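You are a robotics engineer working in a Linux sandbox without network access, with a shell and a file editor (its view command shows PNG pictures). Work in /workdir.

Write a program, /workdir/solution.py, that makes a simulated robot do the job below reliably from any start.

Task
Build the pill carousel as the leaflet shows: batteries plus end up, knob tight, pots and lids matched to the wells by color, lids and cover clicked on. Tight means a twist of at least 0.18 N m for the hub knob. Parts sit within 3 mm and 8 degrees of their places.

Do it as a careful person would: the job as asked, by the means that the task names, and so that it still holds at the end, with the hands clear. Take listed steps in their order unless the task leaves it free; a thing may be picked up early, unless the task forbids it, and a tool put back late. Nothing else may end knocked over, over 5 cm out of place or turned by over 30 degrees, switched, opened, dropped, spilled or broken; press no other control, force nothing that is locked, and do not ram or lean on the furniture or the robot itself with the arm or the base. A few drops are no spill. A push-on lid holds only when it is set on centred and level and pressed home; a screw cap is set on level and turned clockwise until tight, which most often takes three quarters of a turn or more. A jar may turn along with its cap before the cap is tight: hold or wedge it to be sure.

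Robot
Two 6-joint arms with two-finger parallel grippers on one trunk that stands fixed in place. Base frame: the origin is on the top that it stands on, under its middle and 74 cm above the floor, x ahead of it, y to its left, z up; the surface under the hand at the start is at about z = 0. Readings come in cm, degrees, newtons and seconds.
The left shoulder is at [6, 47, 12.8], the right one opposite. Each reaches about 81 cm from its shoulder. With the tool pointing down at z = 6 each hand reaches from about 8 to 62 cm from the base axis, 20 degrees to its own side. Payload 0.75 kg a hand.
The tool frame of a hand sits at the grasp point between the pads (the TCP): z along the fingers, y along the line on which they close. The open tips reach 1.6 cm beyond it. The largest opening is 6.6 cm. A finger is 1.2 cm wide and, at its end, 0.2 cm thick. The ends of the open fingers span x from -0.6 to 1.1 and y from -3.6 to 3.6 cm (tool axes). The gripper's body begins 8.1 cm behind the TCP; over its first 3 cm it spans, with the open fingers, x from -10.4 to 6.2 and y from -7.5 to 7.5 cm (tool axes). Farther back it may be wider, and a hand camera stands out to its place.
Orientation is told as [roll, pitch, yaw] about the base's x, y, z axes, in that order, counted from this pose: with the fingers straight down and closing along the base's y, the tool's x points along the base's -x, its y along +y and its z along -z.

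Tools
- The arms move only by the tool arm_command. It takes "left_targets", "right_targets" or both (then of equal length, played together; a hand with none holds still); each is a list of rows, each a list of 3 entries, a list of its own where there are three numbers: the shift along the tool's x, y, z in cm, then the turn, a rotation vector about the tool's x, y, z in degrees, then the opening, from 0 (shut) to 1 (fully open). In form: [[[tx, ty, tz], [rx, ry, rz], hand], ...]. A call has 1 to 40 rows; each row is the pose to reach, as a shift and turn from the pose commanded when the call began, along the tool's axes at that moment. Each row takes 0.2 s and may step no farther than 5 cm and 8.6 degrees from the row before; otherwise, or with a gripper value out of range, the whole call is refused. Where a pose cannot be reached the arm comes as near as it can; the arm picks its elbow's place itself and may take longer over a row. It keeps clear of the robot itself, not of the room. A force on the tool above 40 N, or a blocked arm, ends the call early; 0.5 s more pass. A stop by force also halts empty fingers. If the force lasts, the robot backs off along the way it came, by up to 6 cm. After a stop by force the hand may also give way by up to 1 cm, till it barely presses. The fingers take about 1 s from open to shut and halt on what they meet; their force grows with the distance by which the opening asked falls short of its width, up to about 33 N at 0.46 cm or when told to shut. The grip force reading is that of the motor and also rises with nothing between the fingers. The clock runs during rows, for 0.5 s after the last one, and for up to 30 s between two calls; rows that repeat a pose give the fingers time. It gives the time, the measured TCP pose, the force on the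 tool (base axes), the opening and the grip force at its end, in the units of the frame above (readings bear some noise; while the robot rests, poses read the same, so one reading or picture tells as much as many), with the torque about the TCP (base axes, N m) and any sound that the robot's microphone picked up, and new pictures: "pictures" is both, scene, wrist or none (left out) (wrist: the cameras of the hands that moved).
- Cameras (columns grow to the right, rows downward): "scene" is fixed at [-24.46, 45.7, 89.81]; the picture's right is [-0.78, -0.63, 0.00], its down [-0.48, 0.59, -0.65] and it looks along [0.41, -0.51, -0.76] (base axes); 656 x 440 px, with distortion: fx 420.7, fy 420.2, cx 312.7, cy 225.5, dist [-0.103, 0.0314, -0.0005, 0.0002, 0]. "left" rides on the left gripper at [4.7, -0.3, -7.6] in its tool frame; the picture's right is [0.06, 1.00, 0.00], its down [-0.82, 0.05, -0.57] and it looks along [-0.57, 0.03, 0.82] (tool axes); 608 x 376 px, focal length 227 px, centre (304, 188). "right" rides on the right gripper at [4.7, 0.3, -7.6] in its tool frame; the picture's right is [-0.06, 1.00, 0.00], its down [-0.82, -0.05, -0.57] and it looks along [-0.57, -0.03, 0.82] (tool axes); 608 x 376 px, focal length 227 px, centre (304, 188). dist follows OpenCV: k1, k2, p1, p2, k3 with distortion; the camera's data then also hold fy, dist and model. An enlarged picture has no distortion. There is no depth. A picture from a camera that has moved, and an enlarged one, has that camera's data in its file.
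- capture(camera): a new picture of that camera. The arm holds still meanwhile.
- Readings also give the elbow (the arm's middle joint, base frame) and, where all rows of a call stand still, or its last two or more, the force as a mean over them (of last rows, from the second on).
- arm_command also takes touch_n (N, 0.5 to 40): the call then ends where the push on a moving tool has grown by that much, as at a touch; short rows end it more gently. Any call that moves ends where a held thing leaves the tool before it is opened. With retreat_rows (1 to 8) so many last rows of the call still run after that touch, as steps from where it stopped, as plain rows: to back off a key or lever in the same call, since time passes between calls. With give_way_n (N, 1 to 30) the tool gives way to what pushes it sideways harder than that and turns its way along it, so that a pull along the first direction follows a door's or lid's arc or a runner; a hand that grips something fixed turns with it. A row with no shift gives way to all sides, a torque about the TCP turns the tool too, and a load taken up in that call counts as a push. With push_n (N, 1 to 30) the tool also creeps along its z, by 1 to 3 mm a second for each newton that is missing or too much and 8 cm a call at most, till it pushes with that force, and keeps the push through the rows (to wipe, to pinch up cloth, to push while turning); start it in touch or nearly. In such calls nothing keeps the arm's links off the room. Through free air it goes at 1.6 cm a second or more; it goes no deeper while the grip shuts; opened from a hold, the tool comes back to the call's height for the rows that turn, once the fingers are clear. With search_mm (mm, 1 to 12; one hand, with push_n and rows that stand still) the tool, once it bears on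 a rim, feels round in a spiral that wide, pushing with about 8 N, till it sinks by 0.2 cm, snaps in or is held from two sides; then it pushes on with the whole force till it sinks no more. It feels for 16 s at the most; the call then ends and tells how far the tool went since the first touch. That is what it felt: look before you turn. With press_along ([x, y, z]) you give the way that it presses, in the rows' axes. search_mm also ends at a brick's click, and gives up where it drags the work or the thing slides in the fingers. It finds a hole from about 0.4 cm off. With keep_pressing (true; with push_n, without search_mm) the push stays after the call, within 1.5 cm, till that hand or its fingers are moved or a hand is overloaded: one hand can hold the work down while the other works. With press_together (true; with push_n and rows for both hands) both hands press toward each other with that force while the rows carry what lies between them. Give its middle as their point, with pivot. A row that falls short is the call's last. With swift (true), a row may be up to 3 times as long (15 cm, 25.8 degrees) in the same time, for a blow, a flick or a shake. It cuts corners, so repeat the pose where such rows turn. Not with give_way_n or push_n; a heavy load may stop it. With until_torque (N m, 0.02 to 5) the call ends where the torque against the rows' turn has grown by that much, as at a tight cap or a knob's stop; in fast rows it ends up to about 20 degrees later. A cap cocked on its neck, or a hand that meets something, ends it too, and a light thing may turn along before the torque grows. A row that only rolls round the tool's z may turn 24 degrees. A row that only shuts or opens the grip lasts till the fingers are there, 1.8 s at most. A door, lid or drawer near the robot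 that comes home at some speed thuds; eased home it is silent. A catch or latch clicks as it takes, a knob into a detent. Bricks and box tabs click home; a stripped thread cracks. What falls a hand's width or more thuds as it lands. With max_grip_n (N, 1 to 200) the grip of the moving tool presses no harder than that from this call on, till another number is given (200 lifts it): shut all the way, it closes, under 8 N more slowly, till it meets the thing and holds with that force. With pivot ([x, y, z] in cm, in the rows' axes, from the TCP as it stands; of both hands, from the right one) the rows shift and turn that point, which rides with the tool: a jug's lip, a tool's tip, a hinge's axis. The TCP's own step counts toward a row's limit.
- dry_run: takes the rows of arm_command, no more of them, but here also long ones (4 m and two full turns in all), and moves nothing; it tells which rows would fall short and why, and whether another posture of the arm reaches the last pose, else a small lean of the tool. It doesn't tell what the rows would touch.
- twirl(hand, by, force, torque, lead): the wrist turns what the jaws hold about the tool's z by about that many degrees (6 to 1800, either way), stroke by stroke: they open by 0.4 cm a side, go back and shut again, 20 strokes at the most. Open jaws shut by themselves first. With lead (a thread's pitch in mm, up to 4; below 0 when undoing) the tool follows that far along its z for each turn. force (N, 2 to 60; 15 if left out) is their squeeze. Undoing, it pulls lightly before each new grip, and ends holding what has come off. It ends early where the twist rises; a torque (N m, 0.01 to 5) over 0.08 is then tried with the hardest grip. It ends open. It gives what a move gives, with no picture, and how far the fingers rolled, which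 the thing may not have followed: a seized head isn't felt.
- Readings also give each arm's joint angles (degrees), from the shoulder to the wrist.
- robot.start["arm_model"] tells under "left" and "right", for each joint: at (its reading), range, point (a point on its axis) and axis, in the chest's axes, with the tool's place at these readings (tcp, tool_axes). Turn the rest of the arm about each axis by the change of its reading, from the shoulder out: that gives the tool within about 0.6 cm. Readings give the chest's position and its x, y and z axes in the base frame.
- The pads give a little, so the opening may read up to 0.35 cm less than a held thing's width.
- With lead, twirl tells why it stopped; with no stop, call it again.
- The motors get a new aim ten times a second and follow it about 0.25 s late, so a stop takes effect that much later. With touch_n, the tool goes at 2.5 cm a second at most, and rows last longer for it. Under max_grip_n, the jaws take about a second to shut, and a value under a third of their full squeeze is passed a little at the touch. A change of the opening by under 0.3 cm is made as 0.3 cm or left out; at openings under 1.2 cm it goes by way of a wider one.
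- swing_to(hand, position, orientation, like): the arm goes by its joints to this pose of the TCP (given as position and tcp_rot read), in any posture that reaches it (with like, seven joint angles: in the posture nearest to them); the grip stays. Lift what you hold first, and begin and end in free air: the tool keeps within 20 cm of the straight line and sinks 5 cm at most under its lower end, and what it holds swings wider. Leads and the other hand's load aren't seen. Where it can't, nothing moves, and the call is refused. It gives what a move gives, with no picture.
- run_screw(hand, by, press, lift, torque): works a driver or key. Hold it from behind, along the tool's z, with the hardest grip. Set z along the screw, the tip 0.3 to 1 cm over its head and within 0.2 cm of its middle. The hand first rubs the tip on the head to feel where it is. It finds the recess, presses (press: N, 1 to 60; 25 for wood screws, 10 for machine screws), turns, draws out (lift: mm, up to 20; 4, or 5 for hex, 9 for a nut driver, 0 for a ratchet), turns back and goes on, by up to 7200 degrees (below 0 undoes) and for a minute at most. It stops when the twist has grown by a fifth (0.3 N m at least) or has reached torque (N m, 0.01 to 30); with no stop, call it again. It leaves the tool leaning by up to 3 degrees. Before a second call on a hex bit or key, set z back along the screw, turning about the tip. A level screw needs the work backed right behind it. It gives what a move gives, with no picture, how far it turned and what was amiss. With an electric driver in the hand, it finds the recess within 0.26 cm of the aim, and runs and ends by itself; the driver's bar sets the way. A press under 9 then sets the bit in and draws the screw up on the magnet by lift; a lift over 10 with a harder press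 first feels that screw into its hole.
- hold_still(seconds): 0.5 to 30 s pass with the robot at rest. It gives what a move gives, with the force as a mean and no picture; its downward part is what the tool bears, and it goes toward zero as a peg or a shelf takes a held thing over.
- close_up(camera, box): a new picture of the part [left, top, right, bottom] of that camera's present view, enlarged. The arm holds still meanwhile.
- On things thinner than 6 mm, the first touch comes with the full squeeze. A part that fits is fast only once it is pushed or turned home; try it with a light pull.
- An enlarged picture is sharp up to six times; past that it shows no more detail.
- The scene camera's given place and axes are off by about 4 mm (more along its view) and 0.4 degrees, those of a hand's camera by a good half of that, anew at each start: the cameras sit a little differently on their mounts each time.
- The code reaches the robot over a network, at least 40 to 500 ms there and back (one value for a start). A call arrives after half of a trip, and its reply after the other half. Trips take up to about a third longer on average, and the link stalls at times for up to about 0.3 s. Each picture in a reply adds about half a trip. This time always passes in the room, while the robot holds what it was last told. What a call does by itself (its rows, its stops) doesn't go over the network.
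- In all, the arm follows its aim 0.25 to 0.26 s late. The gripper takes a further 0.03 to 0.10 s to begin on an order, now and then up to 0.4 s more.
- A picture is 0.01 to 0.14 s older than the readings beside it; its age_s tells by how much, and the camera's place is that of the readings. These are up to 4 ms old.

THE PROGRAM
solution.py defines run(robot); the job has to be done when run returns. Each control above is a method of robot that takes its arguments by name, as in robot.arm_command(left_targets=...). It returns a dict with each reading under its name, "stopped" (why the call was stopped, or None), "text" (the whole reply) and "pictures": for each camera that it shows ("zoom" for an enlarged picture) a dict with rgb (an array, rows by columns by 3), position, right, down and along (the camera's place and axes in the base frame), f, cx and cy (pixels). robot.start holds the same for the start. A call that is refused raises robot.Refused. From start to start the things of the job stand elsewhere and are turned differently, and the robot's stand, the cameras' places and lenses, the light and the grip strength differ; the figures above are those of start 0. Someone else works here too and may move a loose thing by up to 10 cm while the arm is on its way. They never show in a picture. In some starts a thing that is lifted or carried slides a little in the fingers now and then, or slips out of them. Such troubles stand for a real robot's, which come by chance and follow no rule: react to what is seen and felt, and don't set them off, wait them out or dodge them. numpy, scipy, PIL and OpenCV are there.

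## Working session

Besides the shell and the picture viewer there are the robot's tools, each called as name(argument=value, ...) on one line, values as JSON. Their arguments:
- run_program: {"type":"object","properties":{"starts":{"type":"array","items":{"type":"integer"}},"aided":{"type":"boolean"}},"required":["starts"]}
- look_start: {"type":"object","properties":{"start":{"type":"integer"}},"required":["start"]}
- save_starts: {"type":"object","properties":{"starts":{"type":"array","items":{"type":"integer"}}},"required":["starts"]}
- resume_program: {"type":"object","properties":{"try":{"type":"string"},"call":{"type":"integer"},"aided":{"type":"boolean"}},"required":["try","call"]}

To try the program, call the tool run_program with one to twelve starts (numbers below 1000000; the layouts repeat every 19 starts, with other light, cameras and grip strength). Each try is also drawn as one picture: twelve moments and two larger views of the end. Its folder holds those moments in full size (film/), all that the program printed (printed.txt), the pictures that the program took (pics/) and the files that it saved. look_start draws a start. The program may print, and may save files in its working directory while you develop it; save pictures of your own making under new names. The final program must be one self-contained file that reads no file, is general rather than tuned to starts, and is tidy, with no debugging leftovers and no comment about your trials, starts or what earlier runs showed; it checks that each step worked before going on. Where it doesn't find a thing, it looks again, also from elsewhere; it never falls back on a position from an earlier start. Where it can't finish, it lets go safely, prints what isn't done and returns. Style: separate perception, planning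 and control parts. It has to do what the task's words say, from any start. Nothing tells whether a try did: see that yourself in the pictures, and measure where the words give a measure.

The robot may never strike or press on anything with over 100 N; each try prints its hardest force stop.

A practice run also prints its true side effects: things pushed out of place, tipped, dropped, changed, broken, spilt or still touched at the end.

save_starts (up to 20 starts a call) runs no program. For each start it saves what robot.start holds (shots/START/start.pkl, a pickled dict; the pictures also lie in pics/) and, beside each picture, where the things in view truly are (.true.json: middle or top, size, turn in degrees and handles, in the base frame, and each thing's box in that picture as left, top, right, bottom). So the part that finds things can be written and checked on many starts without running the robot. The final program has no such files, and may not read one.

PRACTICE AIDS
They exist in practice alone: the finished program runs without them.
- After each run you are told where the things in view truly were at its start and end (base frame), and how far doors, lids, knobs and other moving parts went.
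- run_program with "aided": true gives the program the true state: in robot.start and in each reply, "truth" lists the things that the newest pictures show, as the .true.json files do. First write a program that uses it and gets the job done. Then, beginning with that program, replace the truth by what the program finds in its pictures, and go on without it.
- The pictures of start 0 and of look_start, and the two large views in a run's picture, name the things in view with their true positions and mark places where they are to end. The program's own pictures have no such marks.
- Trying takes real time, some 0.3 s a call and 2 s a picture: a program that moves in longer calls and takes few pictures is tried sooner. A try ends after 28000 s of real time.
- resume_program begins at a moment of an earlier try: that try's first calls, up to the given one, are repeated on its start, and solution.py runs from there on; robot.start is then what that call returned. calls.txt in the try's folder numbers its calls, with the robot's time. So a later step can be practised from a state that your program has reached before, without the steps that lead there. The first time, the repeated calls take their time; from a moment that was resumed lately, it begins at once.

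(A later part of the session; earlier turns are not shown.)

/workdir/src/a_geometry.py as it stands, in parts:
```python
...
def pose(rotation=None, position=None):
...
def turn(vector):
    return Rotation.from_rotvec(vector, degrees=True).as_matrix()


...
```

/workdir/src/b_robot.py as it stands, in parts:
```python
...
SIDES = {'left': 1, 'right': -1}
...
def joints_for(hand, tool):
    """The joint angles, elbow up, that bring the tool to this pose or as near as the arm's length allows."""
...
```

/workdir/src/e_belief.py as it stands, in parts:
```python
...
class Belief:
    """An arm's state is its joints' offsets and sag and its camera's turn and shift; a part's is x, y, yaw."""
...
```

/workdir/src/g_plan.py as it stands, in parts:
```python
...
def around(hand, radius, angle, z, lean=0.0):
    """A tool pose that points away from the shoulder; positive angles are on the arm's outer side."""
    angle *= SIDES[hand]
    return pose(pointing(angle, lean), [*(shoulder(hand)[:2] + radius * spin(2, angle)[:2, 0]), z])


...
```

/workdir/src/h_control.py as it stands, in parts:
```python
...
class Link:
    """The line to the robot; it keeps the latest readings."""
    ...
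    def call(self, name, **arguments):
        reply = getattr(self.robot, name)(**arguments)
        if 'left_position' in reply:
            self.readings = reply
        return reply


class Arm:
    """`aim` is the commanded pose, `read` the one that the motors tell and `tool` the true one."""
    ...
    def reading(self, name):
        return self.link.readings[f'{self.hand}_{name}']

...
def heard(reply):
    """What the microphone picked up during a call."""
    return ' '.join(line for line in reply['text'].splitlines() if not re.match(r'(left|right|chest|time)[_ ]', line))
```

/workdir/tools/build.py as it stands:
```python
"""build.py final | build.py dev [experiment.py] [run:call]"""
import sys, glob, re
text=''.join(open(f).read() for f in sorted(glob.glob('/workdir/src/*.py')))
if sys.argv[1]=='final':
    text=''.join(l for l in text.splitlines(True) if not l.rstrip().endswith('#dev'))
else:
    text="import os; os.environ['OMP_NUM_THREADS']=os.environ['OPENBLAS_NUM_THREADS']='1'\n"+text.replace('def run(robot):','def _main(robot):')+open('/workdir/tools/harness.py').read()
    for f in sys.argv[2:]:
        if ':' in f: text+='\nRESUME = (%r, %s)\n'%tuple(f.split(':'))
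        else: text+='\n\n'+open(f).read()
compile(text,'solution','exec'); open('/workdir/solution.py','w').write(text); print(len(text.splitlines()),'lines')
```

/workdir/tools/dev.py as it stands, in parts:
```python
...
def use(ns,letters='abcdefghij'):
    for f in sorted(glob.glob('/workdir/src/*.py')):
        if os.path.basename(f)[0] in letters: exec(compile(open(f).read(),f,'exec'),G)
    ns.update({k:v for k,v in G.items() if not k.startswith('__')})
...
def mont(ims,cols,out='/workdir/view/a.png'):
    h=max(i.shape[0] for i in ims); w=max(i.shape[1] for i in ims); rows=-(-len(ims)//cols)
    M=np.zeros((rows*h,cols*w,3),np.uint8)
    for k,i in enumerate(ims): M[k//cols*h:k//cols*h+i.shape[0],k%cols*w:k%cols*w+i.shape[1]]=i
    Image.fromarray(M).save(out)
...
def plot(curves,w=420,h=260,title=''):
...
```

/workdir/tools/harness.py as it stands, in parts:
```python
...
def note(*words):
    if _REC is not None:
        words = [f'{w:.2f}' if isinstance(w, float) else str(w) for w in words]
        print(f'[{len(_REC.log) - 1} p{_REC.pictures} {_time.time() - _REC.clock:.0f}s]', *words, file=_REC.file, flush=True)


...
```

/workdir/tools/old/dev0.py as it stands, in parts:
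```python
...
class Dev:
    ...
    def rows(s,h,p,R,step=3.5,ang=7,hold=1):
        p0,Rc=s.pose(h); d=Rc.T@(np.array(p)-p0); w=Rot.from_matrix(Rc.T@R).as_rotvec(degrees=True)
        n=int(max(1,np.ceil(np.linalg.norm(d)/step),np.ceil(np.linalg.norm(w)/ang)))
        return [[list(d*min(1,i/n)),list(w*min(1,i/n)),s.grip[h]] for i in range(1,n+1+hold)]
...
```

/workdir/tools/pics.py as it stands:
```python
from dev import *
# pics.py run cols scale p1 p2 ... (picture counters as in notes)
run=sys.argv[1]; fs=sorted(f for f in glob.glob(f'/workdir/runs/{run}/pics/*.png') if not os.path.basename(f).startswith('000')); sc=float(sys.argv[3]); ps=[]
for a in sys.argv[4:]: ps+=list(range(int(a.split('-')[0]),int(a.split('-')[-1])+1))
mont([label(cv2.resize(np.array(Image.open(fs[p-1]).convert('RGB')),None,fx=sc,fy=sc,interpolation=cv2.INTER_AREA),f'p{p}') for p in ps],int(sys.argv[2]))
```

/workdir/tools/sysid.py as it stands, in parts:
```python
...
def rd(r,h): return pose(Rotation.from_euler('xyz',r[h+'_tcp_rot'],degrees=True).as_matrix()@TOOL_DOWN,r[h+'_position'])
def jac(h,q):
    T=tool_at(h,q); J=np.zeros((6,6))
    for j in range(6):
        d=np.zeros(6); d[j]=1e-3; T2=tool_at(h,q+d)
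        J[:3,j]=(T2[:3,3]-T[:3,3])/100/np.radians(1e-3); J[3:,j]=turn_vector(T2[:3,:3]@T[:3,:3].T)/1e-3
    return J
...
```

run_program(starts=[0])

```text
start 0: the program ran to its end; ended at 136 s after 110 calls; force stops 0; side effects: none; picture: runs/009_start0/film.png
truly, at the start (base frame, cm): carousel base middle [24.3, 0.3, 3.5], turned -89.0 degrees; battery middle [7.4, 32.0, 2.5], turned -8.0 degrees; battery middle [18.6, 44.8, 2.5], turned 54.0 degrees; pill pot middle [4.7, -12.6, 1.7], turned -177.0 degrees; pill pot middle [24.3, -51.5, 1.7], turned 61.0 degrees; pill pot middle [25.1, -35.3, 1.7], turned -51.0 degrees; pill pot middle [16.4, -35.0, 1.7], turned 18.0 degrees; pill pot middle [26.8, -29.0, 1.7], turned -95.0 degrees; pill pot middle [9.3, -21.4, 1.7], turned -71.0 degrees; pill pot middle [19.8, -17.4, 1.7], turned -73.0 degrees; brass bushing middle [6.8, -3.4, 1.9], turned 101.0 degrees; day wheel middle [32.5, 27.1, 1.8], turned -80.0 degrees; pill pot lid middle [35.2, -50.2, 0.6], turned -17.0 degrees; pill pot lid middle [47.2, -27.7, 0.6], turned -124.0 degrees; pill pot lid middle [30.8, -18.9, 0.6], turned -98.0 degrees; pill pot lid middle [33.9, -35.7, 0.6], turned -82.0 degrees
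truly, at the end (base frame, cm): carousel base middle [24.3, 0.3, 3.5], turned -89.0 degrees; battery middle [7.4, 32.0, 2.5], turned -8.0 degrees; pill pot middle [4.7, -12.6, 1.7], turned -177.0 degrees; pill pot middle [24.3, -51.5, 1.7], turned 61.0 degrees; pill pot middle [25.1, -35.3, 1.7], turned -51.0 degrees; pill pot middle [16.4, -35.0, 1.7], turned 18.0 degrees; pill pot middle [26.8, -29.0, 1.7], turned -95.0 degrees; pill pot middle [9.3, -21.4, 1.7], turned -71.0 degrees; pill pot middle [19.8, -17.4, 1.7], turned -73.0 degrees; brass bushing middle [6.8, -3.4, 1.9], turned 101.0 degrees; day wheel middle [32.5, 27.1, 1.8], turned -80.0 degrees; pill pot lid middle [35.2, -50.2, 0.6], turned -17.0 degrees; pill pot lid middle [47.2, -27.7, 0.6], turned -124.0 degrees; pill pot lid middle [30.8, -18.9, 0.6], turned -98.0 degrees; pill pot lid middle [33.9, -35.7, 0.6], turned -82.0 degrees; pill pot lid middle [37.6, -18.4, 0.6], turned 7.0 degrees
Traceback (most recent call last):
  File "solution.py", line 1532, in run
    _main(_REC)
    ~~~~~^^^^^^
  File "solution.py", line 1599, in _main
    both([s * sign * 0.5] + rows + [np.zeros(6)], (radius, f'dither{n}x{hold}'))
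    ~~~~^^^^^^^^^^^^^^^^^^^^^^^^^^^^^^^^^^^^^^^^^^^^^^^^^^^^^^^^^^^^^^^^^^^^^^^^
  File "solution.py", line 1578, in both
    r = link.call('arm_command', **args)
  File "solution.py", line 1153, in call
    reply = getattr(self.robot, name)(**arguments)
  File "solution.py", line 1503, in call
    reply = getattr(self._robot, name)(**arguments)
Refused: row 3 steps farther than a row can; nothing moved
```

```bash
cd /workdir/tools && cat > s2.py <<'E'
from sysid import *
L=pickle.load(open('/workdir/runs/009_start0/log.pkl','rb'))
h='left'; ims=[]
for h in SIDES:
    aim=around(h,26,-10,14); q0=joints_for(h,aim); A=[];Q=[];TA=[]
    for n,(name,k,r) in enumerate(L):
        if n<2 or 'refused' in r: continue
        if h+'_targets' in k:
            row=k[h+'_targets'][-1]; aim=aim@pose(turn(row[1]),row[0])
        q=joints_for(h,rd(r,h)); A.append(joints_for(h,aim)-q0); Q.append(q-q0); TA.append(jac(h,q).T@np.r_[r[h+'_contact_force'],r[h+'_ft_torque']])
        if n<5 or n>42: print(h,n,name,r['time_s'],len(k.get(h+'_targets',[])),A[-1],Q[-1],TA[-1])
    A=np.array(A);Q=np.array(Q);TA=np.array(TA)
    ims+=[plot([(A[:42,j],Q[:42,j]),(A[:42,j],TA[:42,j]*.3)],300,240,f'{h} J{j+1}') for j in range(6)]
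mont(ims,6)
E
python s2.py | head -40; cat ../runs/009_start0/calls.txt | head -8; cat ../runs/009_start0/calls.txt | tail -12
```

```text
1 1.4 s swing_to
2 2.8 s swing_to
3 3.6 s arm_command
4 4.6 s arm_command
5 5.6 s arm_command
6 6.4 s arm_command
7 7.3 s arm_command
8 8.2 s arm_command
98 115.7 s arm_command
99 116.7 s arm_command
100 117.5 s arm_command
101 118.4 s arm_command
102 121.1 s hold_still
103 123.8 s hold_still
104 126.5 s hold_still
105 127.8 s arm_command
106 130.5 s arm_command
107 131.8 s arm_command
108 134.4 s arm_command
109 135.7 s arm_commandTraceback (most recent call last):
  File "/workdir/tools/s2.py", line 5, in <module>
    aim=around(h,26,-10,14); q0=joints_for(h,aim); A=[];Q=[];TA=[]
        ^^^^^^
NameError: name 'around' is not defined. Did you mean: 'round'?
```

View /workdir/view/a.png

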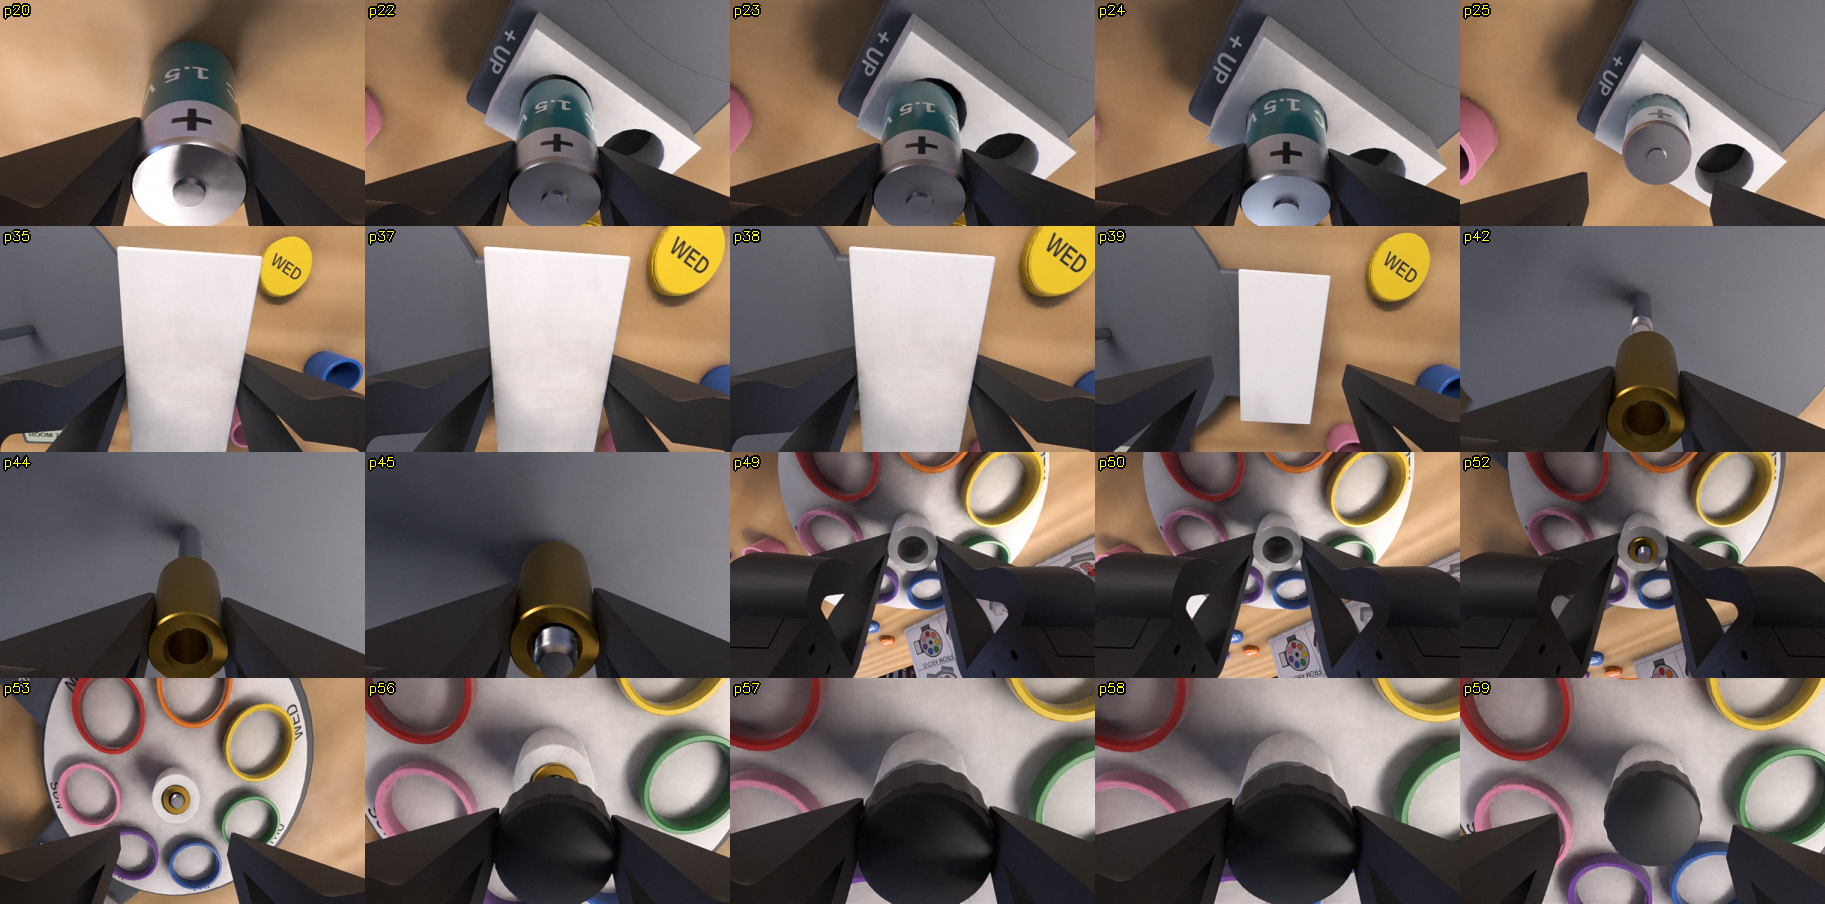

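```bash
cd /workdir/tools && cat > s2.py <<'E'
from sysid import *
use(globals(),'fg')
L=pickle.load(open('/workdir/runs/009_start0/log.pkl','rb'))
ims=[]
for h in SIDES:
  for rad,n0,n1 in ((26,2,58),(42,60,110)):
    aim=around(h,rad,-10,14); q0=joints_for(h,aim); A=[];Q=[];TA=[]
    for n,(name,k,r) in list(enumerate(L))[n0:n1+1]:
        if 'refused' in r: continue
        if h+'_targets' in k:
            row=k[h+'_targets'][-1]; aim=aim@pose(turn(row[1]),row[0])
        q=joints_for(h,rd(r,h)); A.append(joints_for(h,aim)-q0); Q.append(q-q0); TA.append(jac(h,q).T@np.r_[r[h+'_contact_force'],r[h+'_ft_torque']])
        if h=='left' and (n<n0+2 or n>n0+40): print(n,name[:5],len(k.get(h+'_targets',[])),A[-1][:2],Q[-1],TA[-1])
    A=np.array(A);Q=np.array(Q);TA=np.array(TA)
    ims+=[plot([(A[:42,j],Q[:42,j]),(A[:42,j],TA[:42,j]*.3)],300,240,f'{h} r{rad} J{j+1}') for j in range(6)]
mont(ims,6)
E
python s2.py | head -40
```

```text
2 swing 0 [0. 0.] [-0.21  0.75  0.19 -0.   -0.03 -0.01] [-0.26 -0.3  -2.85 -0.19 -1.53 -0.05]
3 arm_c 1 [-0.  0.] [-0.22  0.7   0.22 -0.   -0.03 -0.02] [-0.36 -0.32 -2.42 -0.24 -1.28  0.01]
43 arm_c 1 [-0. -0.] [-0.18 -0.02  1.13 -0.21 -0.21  0.09] [-0.21  0.68  2.86 -0.34  1.3  -0.11]
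44 hold_ 0 [-0. -0.] [-0.19 -0.    1.03 -0.11 -0.23 -0.05] [-0.39  0.65  2.65 -0.43  1.18 -0.11]
45 hold_ 0 [-0. -0.] [-0.15 -0.06  1.04 -0.11 -0.29 -0.01] [-0.17  0.51  2.15 -0.3   0.93 -0.1 ]
46 hold_ 0 [-0. -0.] [-0.11 -0.01  0.94 -0.11 -0.23  0.02] [-0.06  0.29  1.76 -0.2   0.85 -0.1 ]
47 arm_c 3 [2. 2.] [ 1.9   1.92 -0.76  1.91  1.87  2.06] [ 0.05  0.91  3.17 -0.14  1.3  -0.06]
48 arm_c 10 [-0. -0.] [0.04 0.3  0.7  0.21 0.   0.07] [0.14 0.25 0.58 0.26 0.31 0.09]
49 arm_c 3 [-2. -2.] [-1.73 -1.14  2.06 -1.87 -1.99 -1.99] [ 0.53 -0.31 -2.9   0.55 -1.56  0.12]
50 arm_c 10 [-0. -0.] [ 0.    0.7   0.56 -0.   -0.06 -0.1 ] [-0.03  0.   -0.96 -0.1  -0.51 -0.01]
51 arm_c 3 [2. 2.] [ 1.95  2.24 -0.96  1.92  1.85  2.11] [-0.08  0.63  2.75 -0.12  1.25  0.02]
52 arm_c 16 [-0. -0.] [ 0.1   0.53  0.51  0.   -0.04  0.1 ] [-0.25  0.37 -0.48 -0.13 -0.51 -0.01]
53 arm_c 3 [-2. -2.] [-1.93 -1.08  1.92 -1.77 -1.71 -2.03] [ 0.27 -0.48 -2.69  0.27 -1.3   0.06]
54 arm_c 16 [-0. -0.] [-0.07  0.56  0.5   0.1  -0.06 -0.1 ] [-0.07  0.17  0.21 -0.13 -0.08 -0.01]
55 arm_c 3 [2. 2.] [ 1.81  1.87 -0.76  1.69  1.73  2.03] [-0.18  0.63  2.81 -0.35  1.3  -0.09]
56 arm_c 18 [-0. -0.] [-0.09  0.57  0.48  0.11  0.16 -0.02] [-0.2   0.1  -0.17 -0.1  -0.08 -0.  ]
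57 arm_c 3 [-2. -2.] [-1.74 -1.14  1.98 -2.08 -1.82 -1.73] [ 0.12 -0.23 -2.72  0.01 -1.46 -0.05]
58 arm_c 18 [-0. -0.] [0.02 0.5  0.49 0.   0.   0.12] [-0.06  0.1  -0.5  -0.03 -0.28 -0.03]
60 swing 0 [0. 0.] [ 0.21  0.17  1.31  0.01 -0.38  0.31] [0.29 0.91 3.33 0.24 1.91 0.06]
61 arm_c 1 [-0.  0.] [ 0.22  0.22  1.27  0.01 -0.38  0.32] [-0.08  0.73  3.01  0.08  1.76  0.09]
101 arm_c 1 [0. 0.] [-0.28  0.4   1.08 -0.01 -0.08 -0.28] [-0.42  1.08  3.78 -0.35  2.12 -0.14]
102 hold_ 0 [0. 0.] [-0.25  0.48  0.94 -0.01 -0.01 -0.25] [ 0.02  1.3   3.6  -0.16  1.88 -0.12]
103 hold_ 0 [0. 0.] [-0.22  0.44  0.93 -0.01 -0.07 -0.22] [-0.38  0.54  2.61 -0.26  1.54 -0.09]
104 hold_ 0 [0. 0.] [-0.21  0.49  0.81 -0.   -0.01 -0.2 ] [-0.18  0.22  2.15 -0.22  1.38 -0.1 ]
105 arm_c 3 [2. 2.] [ 1.87  2.39 -0.98  1.75  2.03  1.64] [-0.17  0.85  3.54 -0.25  2.1  -0.08]
106 arm_c 10 [0. 0.] [0.2  1.   0.3  0.01 0.5  0.2 ] [-0.18  0.73  2.36 -0.13  1.28  0.02]
107 arm_c 3 [-2. -2.] [-1.73 -0.14  1.58 -1.76 -1.39 -1.5 ] [ 0.38 -0.13 -3.26  0.26 -2.21  0.08]
108 arm_c 10 [0. 0.] [ 0.    0.73  0.76 -0.   -0.09 -0.1 ] [-0.63  0.51  0.7  -0.28  0.36 -0.09]
109 arm_c 3 [2. 2.] [ 1.77  2.27 -0.8   1.95  1.77  1.7 ] [ 0.14  1.05  3.42 -0.15  1.9  -0.14]
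```

View /workdir/view/a.png

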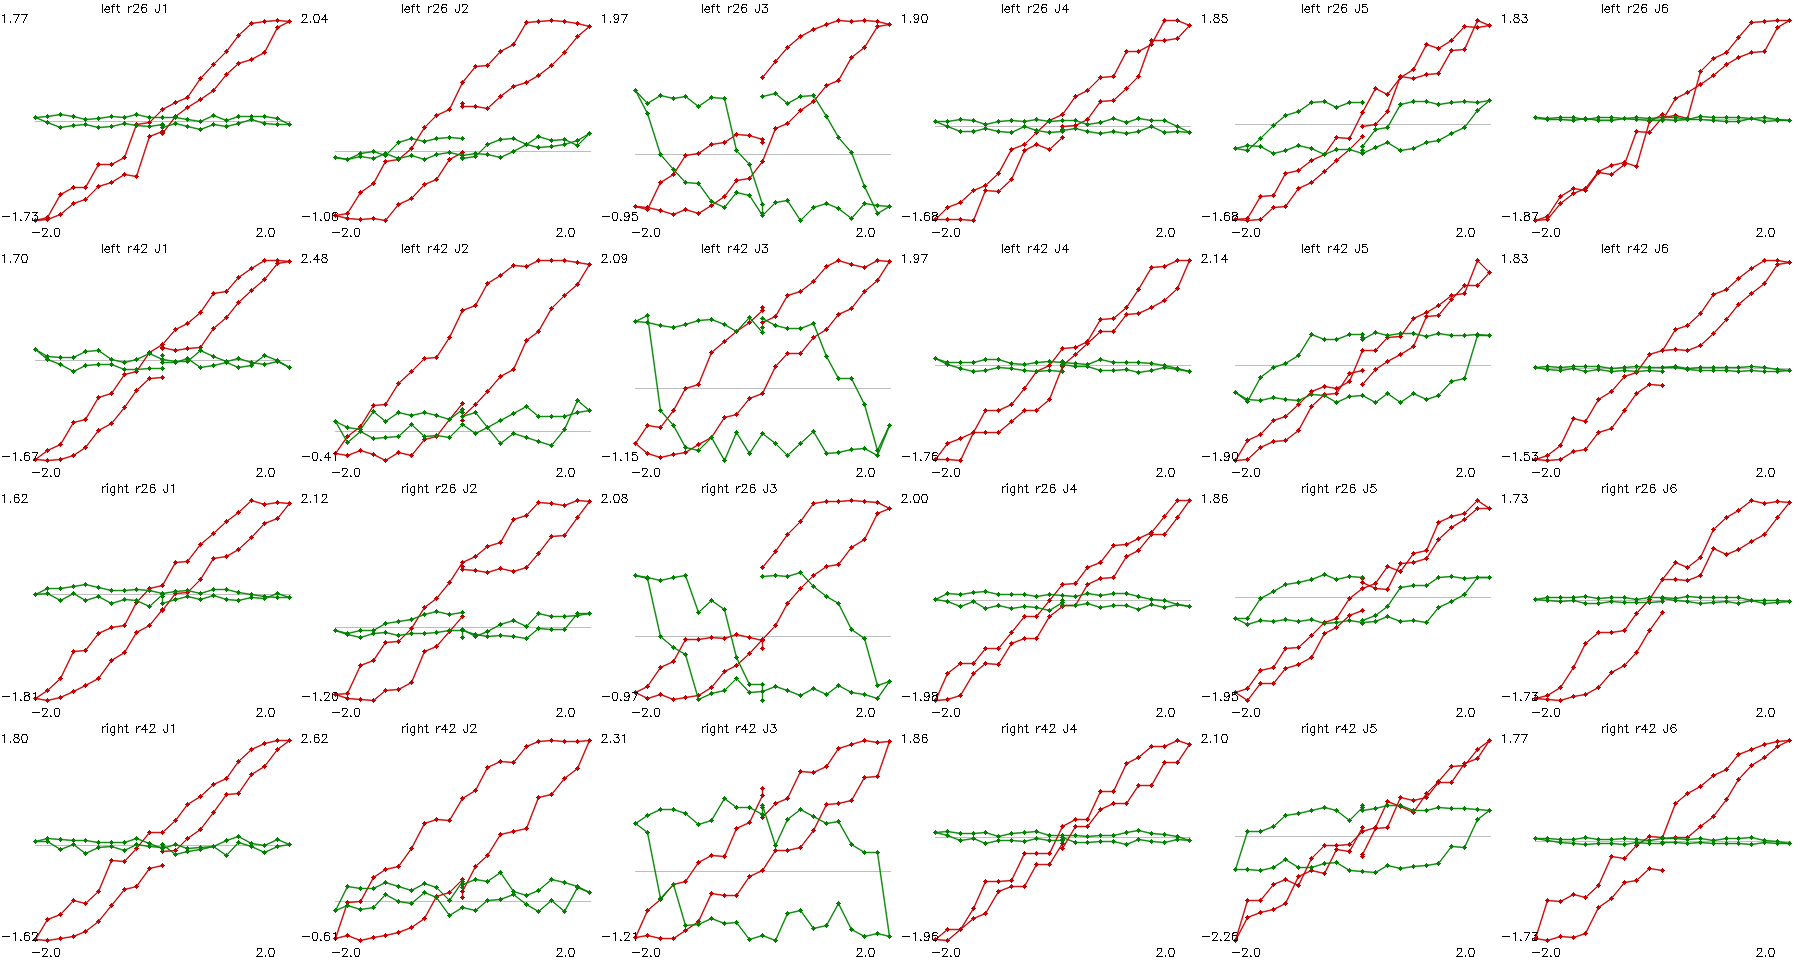

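```bash
cd /workdir && tail -2 runs/009_start0/notes.txt; cat > exp/e3.py <<'E'
def _main(robot):
    link = Link(robot); arm = Arm(link, Belief(), 'left')
    def cmd(rows, **k):
        r = link.call('arm_command', left_targets=rows, **k)
        note(rows[-1], 'pos', r['left_position'], 'rot', r['left_tcp_rot'], 'F', r['left_contact_force'], 'T', r['left_ft_torque'], 'J6', r['left_joint angles'][-1], 'gap', r['left_finger_gap'], heard(r))
        return r
    cmd([[[0, 0, 0], [0, 0, 0], 0]])
    j6 = arm.reading('joint angles')[-1]; total = 0
    for stroke in range(3):
        while j6 > -150:
            r = cmd([[[0, 0, 0], [0, 0, a], 0] for a in (5, 10, 15)]); j6 -= 15; total += 15
            lag = r['left_joint angles'][-1] - j6
            note('     total', total, 'lag', lag)
            if abs(r['left_ft_torque'][2]) > 0.33:
                for k in range(3):
                    cmd([[[0, 0, 0], [0, 0, 3], 0]])
                cmd([[[0, 0, 0], [0, 0, 0], 0.8]])
                cmd([[[0, 0, -z], [0, 0, 0], 0.8] for z in (1, 2, 3, 4, 6)])
                link.call('close_up', camera='left', box=[104, 0, 504, 247])
                return
        cmd([[[0, 0, -0.5], [0, 0, 0], 0]])
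        cmd([[[0, 0, 0], [0, 0, 0], 0.75]])
        for half in range(2):
            cmd([[[0, 0, 0], [0, 0, -a], 0.75] for a in range(15, 151, 15)]); j6 += 150
        link.call('close_up', camera='left', box=[104, 0, 504, 247])
        cmd([[[0, 0, 0], [0, 0, 0], 0]])
        cmd([[[0, 0, 0.5], [0, 0, 0], 0]])
E
python tools/build.py dev exp/e3.py
```

```text
[110 p0 82s] END cpu 1.90
1594 lines
```

resume_program(try="008_start14", call=242)

```text
start 14: the program ran to its end; ended at 617 s after 72 calls; force stops 0; side effects: pc knob is still touched; picture: runs/010_start14/film.png
truly, at the start (base frame, cm): carousel base middle [29.9, 5.8, 3.5], turned -90.0 degrees; battery middle [22.2, 50.5, 2.5], turned -150.0 degrees; battery middle [45.0, 58.6, 2.5], turned -163.0 degrees; pill pot middle [10.2, -4.4, 1.7], turned 109.0 degrees; pill pot middle [23.6, -38.1, 1.7], turned 170.0 degrees; pill pot middle [26.2, -31.2, 1.7], turned -91.0 degrees; pill pot middle [6.7, -18.6, 1.7], turned -30.0 degrees; pill pot middle [28.3, -20.4, 1.7], turned -65.0 degrees; pill pot middle [15.1, -20.4, 1.7], turned -161.0 degrees; pill pot middle [21.3, -12.6, 1.7], turned 166.0 degrees; brass bushing middle [17.1, 26.7, 1.9], turned -146.0 degrees; day wheel middle [40.8, 33.4, 1.8], turned -78.0 degrees; pill pot lid middle [42.1, -37.2, 0.6], turned 169.0 degrees; pill pot lid middle [54.6, -21.4, 0.6], turned -94.0 degrees; pill pot lid middle [37.3, -13.7, 0.6], turned -115.0 degrees; pill pot lid middle [33.4, -31.9, 0.6], turned -85.0 degrees
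truly, at the end (base frame, cm): carousel base middle [29.9, 5.8, 3.5], turned -90.0 degrees; pill pot middle [10.2, -4.4, 1.7], turned 109.0 degrees; pill pot middle [23.6, -38.1, 1.7], turned 170.0 degrees; pill pot middle [26.2, -31.2, 1.7], turned -91.0 degrees; pill pot middle [6.7, -18.6, 1.7], turned -30.0 degrees; pill pot middle [28.3, -20.4, 1.7], turned -65.0 degrees; pill pot middle [15.1, -20.4, 1.7], turned -161.0 degrees; pill pot middle [21.3, -12.6, 1.7], turned 166.0 degrees; day wheel middle [31.4, 8.8, 4.2], turned -90.0 degrees; pill pot lid middle [42.1, -37.2, 0.6], turned 169.0 degrees; pill pot lid middle [54.6, -21.4, 0.6], turned -94.0 degrees; pill pot lid middle [37.3, -13.7, 0.6], turned -115.0 degrees; pill pot lid middle [33.4, -31.9, 0.6], turned -85.0 degrees; pill pot lid middle [46.5, -18.9, 0.6], turned -100.0 degrees; pill pot lid middle [50.7, -29.9, 0.6], turned -22.0 degrees; pill pot lid middle [42.2, -26.2, 0.6], turned -24.0 degrees
```

```bash
cd /workdir && python - <<'E'
import pickle
L=pickle.load(open('runs/010_start14/log.pkl','rb'))
for i,(n,k,r) in enumerate(L):
    if 'left_targets' in k: print(i,k['left_targets'][-1][1][2],r['left_position'],r['left_contact_force'],r['left_ft_torque'][2],r['left_joint angles'][-1],r['left_finger_gap'],r.get('heard',''))
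E
cd tools; python pics.py 010_start14 3 0.6 1-3
```

```text
1 0 [31.32, 8.7, 8.87] [2.8, -3.7, 11.7] -0.1 -6.9 3.16 
2 15 [31.31, 8.7, 8.86] [1.0, 0.1, 10.4] 0.13 -20.9 3.16 
3 15 [31.31, 8.7, 8.85] [0.9, -0.8, 10.2] 0.14 -35.7 3.16 
4 15 [31.3, 8.7, 8.84] [1.7, -0.8, 10.5] 0.14 -51.0 3.16 
5 15 [31.3, 8.7, 8.83] [-2.1, 3.3, 8.9] 0.12 -65.8 3.16 
6 15 [31.29, 8.7, 8.82] [0.6, -0.7, 9.8] 0.13 -80.8 3.16 
7 15 [31.28, 8.72, 8.82] [-0.4, -0.5, 9.5] 0.11 -95.9 3.16 
8 15 [31.28, 8.73, 8.81] [0.6, -0.5, 10.2] 0.09 -110.9 3.16 
9 15 [31.28, 8.74, 8.81] [1.1, -0.9, 10.0] 0.15 -126.0 3.14 
10 15 [31.28, 8.74, 8.8] [0.2, -0.4, 9.5] 0.16 -140.8 3.14 
11 15 [31.28, 8.75, 8.8] [-0.8, 0.6, 7.3] 0.07 -155.8 3.14 
12 0 [31.28, 8.75, 8.8] [-1.6, 3.2, -0.3] 0.15 -155.9 3.14 
13 0 [31.26, 8.78, 8.8] [-0.6, 1.1, 1.8] 0.1 -155.9 4.96 
14 -150 [31.18, 8.79, 8.72] [0.2, 0.9, 1.5] -0.17 -7.1 4.96 
15 -150 [31.17, 8.8, 8.66] [-1.4, 4.5, -0.2] -0.14 142.8 4.96 
17 0 [31.31, 8.86, 8.65] [-1.2, 3.3, -0.1] -0.07 143.3 3.22 
18 0 [31.32, 8.86, 8.64] [3.6, -2.5, 10.1] -0.02 143.3 3.22 
19 15 [31.35, 8.86, 8.64] [2.9, -2.4, 9.6] 0.14 129.2 3.22 
20 15 [31.4, 8.86, 8.63] [2.9, -2.7, 9.0] 0.17 114.0 3.19 
21 15 [31.43, 8.84, 8.62] [0.4, 1.9, 5.5] 0.14 99.3 3.19 
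22 15 [31.45, 8.81, 8.63] [-0.4, 1.0, 3.7] 0.12 84.2 3.19 
23 15 [31.47, 8.77, 8.62] [4.4, -4.5, 7.9] 0.16 69.2 3.19 
24 15 [31.46, 8.74, 8.6] [4.2, -4.1, 8.6] 0.14 53.9 3.19 
25 15 [31.46, 8.7, 8.6] [-2.8, 3.8, 0.9] 0.15 39.2 3.19 
26 15 [31.46, 8.65, 8.58] [6.0, -7.9, 7.7] 0.13 24.1 3.16 
27 15 [31.44, 8.62, 8.58] [0.4, -0.4, 2.7] 0.14 9.1 3.16 
28 15 [31.38, 8.61, 8.57] [-1.1, 0.9, 3.1] 0.17 -6.1 3.16 
29 15 [31.35, 8.6, 8.56] [4.8, -7.3, 7.5] 0.11 -21.1 3.16 
30 15 [31.34, 8.59, 8.54] [2.2, -1.9, 6.1] 0.14 -35.7 3.14 
31 15 [31.31, 8.59, 8.53] [5.0, -7.0, 7.3] 0.17 -50.7 3.14 
32 15 [31.26, 8.59, 8.53] [1.6, -2.8, 3.7] 0.14 -66.0 3.14 
33 15 [31.23, 8.61, 8.52] [1.6, -1.8, 4.1] 0.14 -80.7 3.14 
34 15 [31.21, 8.64, 8.51] [1.5, -0.1, 4.8] 0.13 -95.8 3.14 
35 15 [31.19, 8.67, 8.52] [-0.4, 0.8, 5.3] 0.13 -110.9 3.14 
36 15 [31.18, 8.7, 8.51] [0.9, -0.9, 6.5] 0.12 -126.0 3.14 
37 15 [31.19, 8.73, 8.5] [0.6, -2.5, 7.7] 0.16 -141.0 3.14 
38 15 [31.2, 8.76, 8.49] [2.2, -3.0, 6.6] 0.16 -156.0 3.14 
39 0 [31.2, 8.77, 8.49] [-4.1, 5.2, 0.0] 0.12 -156.1 3.14 
40 0 [31.15, 8.82, 8.46] [-2.5, 3.2, 1.1] 0.13 -156.2 4.93 
41 -150 [31.05, 8.89, 8.49] [-0.3, 1.0, 0.7] -0.13 -7.2 4.93 
42 -150 [31.06, 8.89, 8.49] [-0.5, 0.8, -0.2] -0.09 142.8 4.93 
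44 0 [31.3, 9.06, 8.47] [1.0, 0.1, 1.0] -0.06 143.5 3.25 
45 0 [31.3, 9.06, 8.47] [2.0, -1.0, 8.8] -0.04 143.5 3.25 
46 15 [31.37, 9.06, 8.44] [2.8, 0.4, 7.0] 0.13 129.2 3.25 
47 15 [31.48, 9.02, 8.45] [0.3, 2.4, 5.8] 0.12 113.8 3.25 
48 15 [31.55, 8.97, 8.46] [2.7, -1.6, 5.3] 0.18 99.2 3.22 
49 15 [31.58, 8.91, 8.44] [0.7, 1.6, 2.3] 0.15 84.3 3.22 
50 15 [31.64, 8.82, 8.43] [4.5, -1.1, 3.0] 0.15 69.5 3.22 
51 15 [31.64, 8.73, 8.44] [0.2, 1.7, 0.0] 0.16 54.2 3.22 
52 15 [31.64, 8.64, 8.42] [2.1, -1.8, 1.4] 0.15 39.3 3.22 
53 15 [31.61, 8.58, 8.4] [2.2, -2.4, 0.7] 0.13 24.3 3.22 
54 15 [31.54, 8.51, 8.41] [4.4, -7.0, 2.0] 0.14 9.1 3.22 
55 15 [31.47, 8.47, 8.4] [1.2, -2.8, 0.8] 0.13 -6.1 3.22 
56 15 [31.39, 8.45, 8.41] [1.0, 0.0, -0.8] 0.18 -20.5 3.22 
57 15 [31.29, 8.42, 8.39] [0.9, -2.5, 0.4] 0.16 -35.8 3.22 
58 15 [31.2, 8.46, 8.37] [-1.4, 1.7, -1.0] 0.12 -51.2 3.22 
59 15 [31.15, 8.46, 8.34] [1.0, -2.4, 3.5] 0.14 -65.8 3.19 
60 15 [31.08, 8.52, 8.34] [0.7, -2.3, 2.7] 0.17 -80.8 3.19 
61 15 [31.04, 8.57, 8.36] [3.5, -5.4, 6.4] 0.13 -96.2 3.19 
62 15 [31.03, 8.65, 8.33] [0.9, -1.6, 5.4] 0.14 -111.2 3.19 
63 15 [31.01, 8.73, 8.31] [-2.2, 2.1, 4.3] 0.18 -125.8 3.19 
64 15 [31.03, 8.81, 8.31] [3.0, -4.6, 9.6] 0.12 -140.9 3.19 
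65 15 [31.06, 8.85, 8.31] [1.5, -0.8, 7.8] 0.17 -155.9 3.19 
66 0 [31.06, 8.85, 8.32] [-2.1, 2.4, 0.1] 0.11 -156.1 3.19 
67 0 [31.05, 8.85, 8.32] [-0.9, 1.2, -0.2] 0.11 -156.2 4.98 
68 -150 [30.95, 8.93, 8.32] [-3.0, 4.0, -0.4] -0.14 -7.1 4.98 
69 -150 [31.05, 8.87, 8.34] [-2.1, 2.2, -0.3] -0.08 143.1 4.98 
71 0 [31.3, 8.9, 8.35] [-1.7, 3.9, 0.5] 0.02 143.6 3.28 
72 0 [31.31, 8.9, 8.35] [2.2, -2.4, 5.9] 0.02 143.6 3.28 
```

View /workdir/view/a.png

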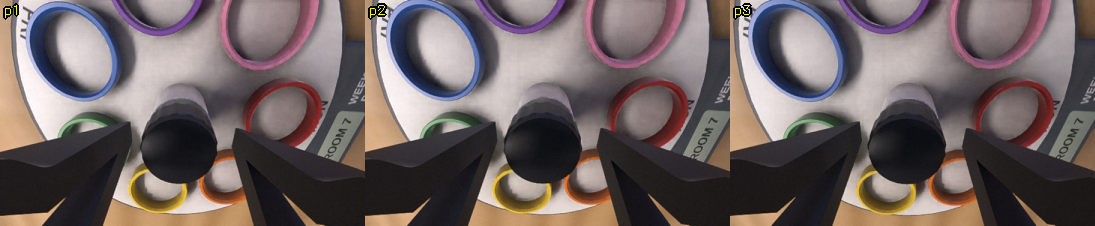

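```bash
cd /workdir && tail -3 runs/010_start14/calls.txt; cat > exp/e3.py <<'E'
def _main(robot):
    link = Link(robot); arm = Arm(link, Belief(), 'left')
    def cmd(rows, **k):
        return link.call('arm_command', left_targets=rows, **k)
    cmd([[[0, 0, 0], [0, 0, 0], 0]])
    j6 = arm.reading('joint angles')[-1]; tight = 0
    for stroke in range(2):
        while j6 > -150:
            step = 4 if tight else 10
            r = cmd([[[0, 0, 0], [0, 0, a], 0] for a in (step / 2, step)]); j6 -= step
            tight += abs(r['left_ft_torque'][2]) > 0.21 or tight > 0
            if tight > 25:
                cmd([[[0, 0, 0], [0, 0, 0], 0.8]])
                cmd([[[0, 0, -z], [0, 0, 0], 0.8] for z in (1, 2, 3, 4, 6)])
                link.call('close_up', camera='left', box=[104, 0, 504, 247])
                return
        cmd([[[0, 0, -0.5], [0, 0, 0], 0]])
        cmd([[[0, 0, 0], [0, 0, 0], 0.75]])
        for half in range(2):
            cmd([[[0, 0, 0], [0, 0, -a], 0.75] for a in range(15, 151, 15)]); j6 += 150
        link.call('close_up', camera='left', box=[104, 0, 504, 247])
        cmd([[[0, 0, 0], [0, 0, 0], 0]])
        cmd([[[0, 0, 0.5], [0, 0, 0], 0]])
E
python tools/build.py dev exp/e3.py
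```

```text
312 613.7 s close_up
313 615.8 s arm_command
314 617.0 s arm_command
1590 lines
```

resume_program(try="010_start14", call=314)

```text
start 14: the program ran to its end; ended at 741 s after 89 calls; force stops 0; side effects: pc knob is still touched; picture: runs/011_start14/film.png
truly, at the start (base frame, cm): carousel base middle [29.9, 5.8, 3.5], turned -90.0 degrees; battery middle [22.2, 50.5, 2.5], turned -150.0 degrees; battery middle [45.0, 58.6, 2.5], turned -163.0 degrees; pill pot middle [10.2, -4.4, 1.7], turned 109.0 degrees; pill pot middle [23.6, -38.1, 1.7], turned 170.0 degrees; pill pot middle [26.2, -31.2, 1.7], turned -91.0 degrees; pill pot middle [6.7, -18.6, 1.7], turned -30.0 degrees; pill pot middle [28.3, -20.4, 1.7], turned -65.0 degrees; pill pot middle [15.1, -20.4, 1.7], turned -161.0 degrees; pill pot middle [21.3, -12.6, 1.7], turned 166.0 degrees; brass bushing middle [17.1, 26.7, 1.9], turned -146.0 degrees; day wheel middle [40.8, 33.4, 1.8], turned -78.0 degrees; pill pot lid middle [42.1, -37.2, 0.6], turned 169.0 degrees; pill pot lid middle [54.6, -21.4, 0.6], turned -94.0 degrees; pill pot lid middle [37.3, -13.7, 0.6], turned -115.0 degrees; pill pot lid middle [33.4, -31.9, 0.6], turned -85.0 degrees
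truly, at the end (base frame, cm): carousel base middle [29.9, 5.8, 3.5], turned -90.0 degrees; pill pot middle [10.2, -4.4, 1.7], turned 109.0 degrees; pill pot middle [23.6, -38.1, 1.7], turned 170.0 degrees; pill pot middle [26.2, -31.2, 1.7], turned -91.0 degrees; pill pot middle [6.7, -18.6, 1.7], turned -30.0 degrees; pill pot middle [28.3, -20.4, 1.7], turned -65.0 degrees; pill pot middle [15.1, -20.4, 1.7], turned -161.0 degrees; pill pot middle [21.3, -12.6, 1.7], turned 166.0 degrees; day wheel middle [31.3, 8.8, 4.2], turned -90.0 degrees; pill pot lid middle [42.1, -37.2, 0.6], turned 169.0 degrees; pill pot lid middle [54.6, -21.4, 0.6], turned -94.0 degrees; pill pot lid middle [37.3, -13.7, 0.6], turned -115.0 degrees; pill pot lid middle [33.4, -31.9, 0.6], turned -85.0 degrees; pill pot lid middle [46.5, -18.9, 0.6], turned -100.0 degrees; pill pot lid middle [50.7, -29.9, 0.6], turned -22.0 degrees; pill pot lid middle [42.2, -26.2, 0.6], turned -24.0 degrees
```

```bash
cd /workdir && python - <<'E'
import pickle
L=pickle.load(open('runs/011_start14/log.pkl','rb'))
for i,(n,k,r) in enumerate(L):
    if 'left_targets' in k: print(i,k['left_targets'][-1][1][2],r['left_position'],r['left_contact_force'][2],r['left_ft_torque'][2],r['left_joint angles'][-1],r['left_finger_gap'],r.get('heard',''))
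E
```

```text
1 0 [31.31, 8.9, 8.34] 5.6 -0.01 143.6 3.28 
2 10 [31.33, 8.89, 8.34] 5.7 0.17 134.1 3.28 
3 10 [31.36, 8.89, 8.33] 5.0 0.17 124.1 3.28 
4 10 [31.39, 8.87, 8.3] 5.0 0.18 114.1 3.28 
5 10 [31.41, 8.85, 8.3] 4.5 0.14 104.4 3.28 
6 10 [31.44, 8.83, 8.29] 5.4 0.16 94.2 3.28 
7 10 [31.46, 8.82, 8.3] 1.0 0.14 84.5 3.28 
8 10 [31.48, 8.8, 8.29] -0.1 0.14 74.1 3.28 
9 10 [31.48, 8.77, 8.29] 1.1 0.15 64.4 3.28 
10 10 [31.46, 8.74, 8.3] 0.1 0.11 54.1 3.28 
11 10 [31.45, 8.71, 8.29] 2.9 0.16 44.4 3.28 
12 10 [31.45, 8.68, 8.3] 2.3 0.14 34.1 3.28 
13 10 [31.43, 8.65, 8.3] 2.8 0.13 24.2 3.28 
14 10 [31.42, 8.63, 8.3] 2.8 0.16 14.3 3.28 
15 10 [31.38, 8.61, 8.27] 1.2 0.12 4.0 3.28 
16 10 [31.36, 8.59, 8.27] 1.6 0.1 -5.8 3.28 
17 10 [31.33, 8.58, 8.27] 1.2 0.08 -16.2 3.28 
18 10 [31.33, 8.56, 8.26] -0.5 0.1 -25.7 3.28 
19 10 [31.3, 8.56, 8.26] 0.7 0.16 -35.6 3.28 
20 10 [31.28, 8.57, 8.25] 1.5 0.11 -46.1 3.28 
21 10 [31.25, 8.6, 8.24] 2.0 0.14 -55.7 3.28 
22 10 [31.22, 8.62, 8.24] -0.3 0.08 -66.0 3.28 
23 10 [31.2, 8.63, 8.23] 1.8 0.16 -75.9 3.28 
24 10 [31.17, 8.63, 8.25] 6.2 0.09 -86.3 3.28 
25 10 [31.16, 8.65, 8.24] 5.3 0.11 -96.2 3.28 
26 10 [31.14, 8.68, 8.24] 5.4 0.12 -105.9 3.28 
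27 10 [31.15, 8.71, 8.2] 3.4 0.15 -115.9 3.28 
28 10 [31.15, 8.74, 8.2] 4.2 0.13 -126.1 3.28 
29 10 [31.14, 8.76, 8.23] 1.1 0.17 -136.2 3.28 
30 10 [31.14, 8.78, 8.22] 1.9 0.14 -145.8 3.28 
31 10 [31.15, 8.81, 8.22] 0.8 0.16 -155.9 3.28 
32 0 [31.15, 8.81, 8.22] -5.2 0.16 -156.1 3.28 
33 0 [31.0, 9.02, 8.22] -2.5 0.14 -156.2 4.98 
34 -150 [31.03, 8.95, 8.25] -2.5 -0.05 -6.9 4.98 
35 -150 [31.06, 8.85, 8.26] -0.9 -0.17 142.9 4.98 
37 0 [31.29, 8.83, 8.27] 0.2 -0.07 143.4 3.28 
38 0 [31.29, 8.83, 8.27] 4.4 -0.11 143.4 3.28 
39 10 [31.3, 8.83, 8.27] 3.3 0.16 134.1 3.28 
40 10 [31.32, 8.82, 8.26] 3.7 0.16 124.3 3.28 
41 10 [31.33, 8.82, 8.25] 5.1 0.15 114.3 3.28 
42 10 [31.35, 8.82, 8.24] 4.2 0.14 104.2 3.28 
43 10 [31.36, 8.8, 8.23] 5.3 0.12 94.2 3.28 
44 10 [31.37, 8.79, 8.22] 4.1 0.08 84.2 3.28 
45 10 [31.37, 8.78, 8.22] 4.4 0.17 74.3 3.28 
46 10 [31.36, 8.78, 8.22] 2.3 0.18 64.2 3.28 
47 10 [31.36, 8.77, 8.21] 5.7 0.16 54.2 3.28 
48 10 [31.35, 8.75, 8.21] 0.5 0.14 44.0 3.28 
49 10 [31.35, 8.74, 8.21] 0.6 0.16 33.8 3.28 
50 10 [31.36, 8.7, 8.19] 0.0 0.15 23.9 3.28 
51 10 [31.35, 8.69, 8.19] 0.0 0.14 14.1 3.28 
52 10 [31.34, 8.68, 8.19] 0.2 0.07 4.0 3.28 
53 10 [31.33, 8.67, 8.18] 3.5 0.15 -6.4 3.28 
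54 10 [31.32, 8.66, 8.18] 4.6 0.12 -16.2 3.28 
55 10 [31.3, 8.67, 8.2] 2.2 0.1 -26.2 3.28 
56 10 [31.28, 8.67, 8.19] 2.7 0.17 -36.0 3.28 
57 10 [31.27, 8.67, 8.19] 2.6 0.13 -45.9 3.25 
58 10 [31.25, 8.67, 8.18] 3.1 0.22 -55.6 3.25 
59 4 [31.24, 8.66, 8.18] 0.3 0.11 -59.9 3.25 
60 4 [31.24, 8.66, 8.18] 2.8 0.14 -63.9 3.25 
61 4 [31.23, 8.67, 8.17] 4.7 0.14 -68.1 3.25 
62 4 [31.23, 8.67, 8.17] 3.2 0.16 -71.8 3.25 
63 4 [31.22, 8.67, 8.17] 3.9 0.12 -76.0 3.25 
64 4 [31.22, 8.68, 8.16] 5.2 0.11 -79.8 3.25 
65 4 [31.21, 8.68, 8.16] 3.2 0.09 -83.9 3.25 
66 4 [31.2, 8.69, 8.16] 3.6 0.14 -88.0 3.25 
67 4 [31.2, 8.69, 8.16] 3.9 0.14 -92.0 3.25 
68 4 [31.2, 8.7, 8.16] 3.5 0.15 -95.9 3.25 
69 4 [31.19, 8.7, 8.16] 2.8 0.14 -99.8 3.25 
70 4 [31.19, 8.71, 8.15] 2.7 0.14 -103.9 3.25 
71 4 [31.19, 8.73, 8.13] 3.9 0.14 -108.0 3.25 
72 4 [31.18, 8.73, 8.13] 4.7 0.17 -112.0 3.25 
73 4 [31.18, 8.74, 8.13] 4.4 0.17 -115.8 3.25 
74 4 [31.18, 8.75, 8.12] 3.7 0.19 -120.1 3.25 
75 4 [31.18, 8.75, 8.12] 2.9 0.15 -124.0 3.25 
76 4 [31.18, 8.76, 8.12] 2.6 0.18 -127.8 3.25 
77 4 [31.18, 8.77, 8.12] 1.9 0.16 -131.8 3.25 
78 4 [31.18, 8.77, 8.12] 2.8 0.15 -136.1 3.25 
79 4 [31.18, 8.78, 8.12] 2.4 0.15 -139.9 3.25 
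80 4 [31.17, 8.78, 8.12] 2.1 0.16 -144.1 3.25 
81 4 [31.17, 8.78, 8.12] 2.5 0.16 -147.8 3.25 
82 4 [31.18, 8.79, 8.12] 3.4 0.17 -151.7 3.25 
83 0 [31.17, 8.79, 8.13] 0.3 0.17 -151.8 3.25 
84 0 [31.02, 9.04, 8.15] -2.0 0.1 -151.8 4.96 
85 -150 [31.02, 8.91, 8.28] 0.2 -0.09 -2.9 4.96 
86 -150 [30.99, 8.93, 8.29] -1.9 -0.06 147.0 4.96 
88 0 [31.26, 8.97, 8.3] 0.5 -0.03 147.3 3.14 
89 0 [31.26, 8.97, 8.3] 7.2 -0.06 147.4 3.14 
```

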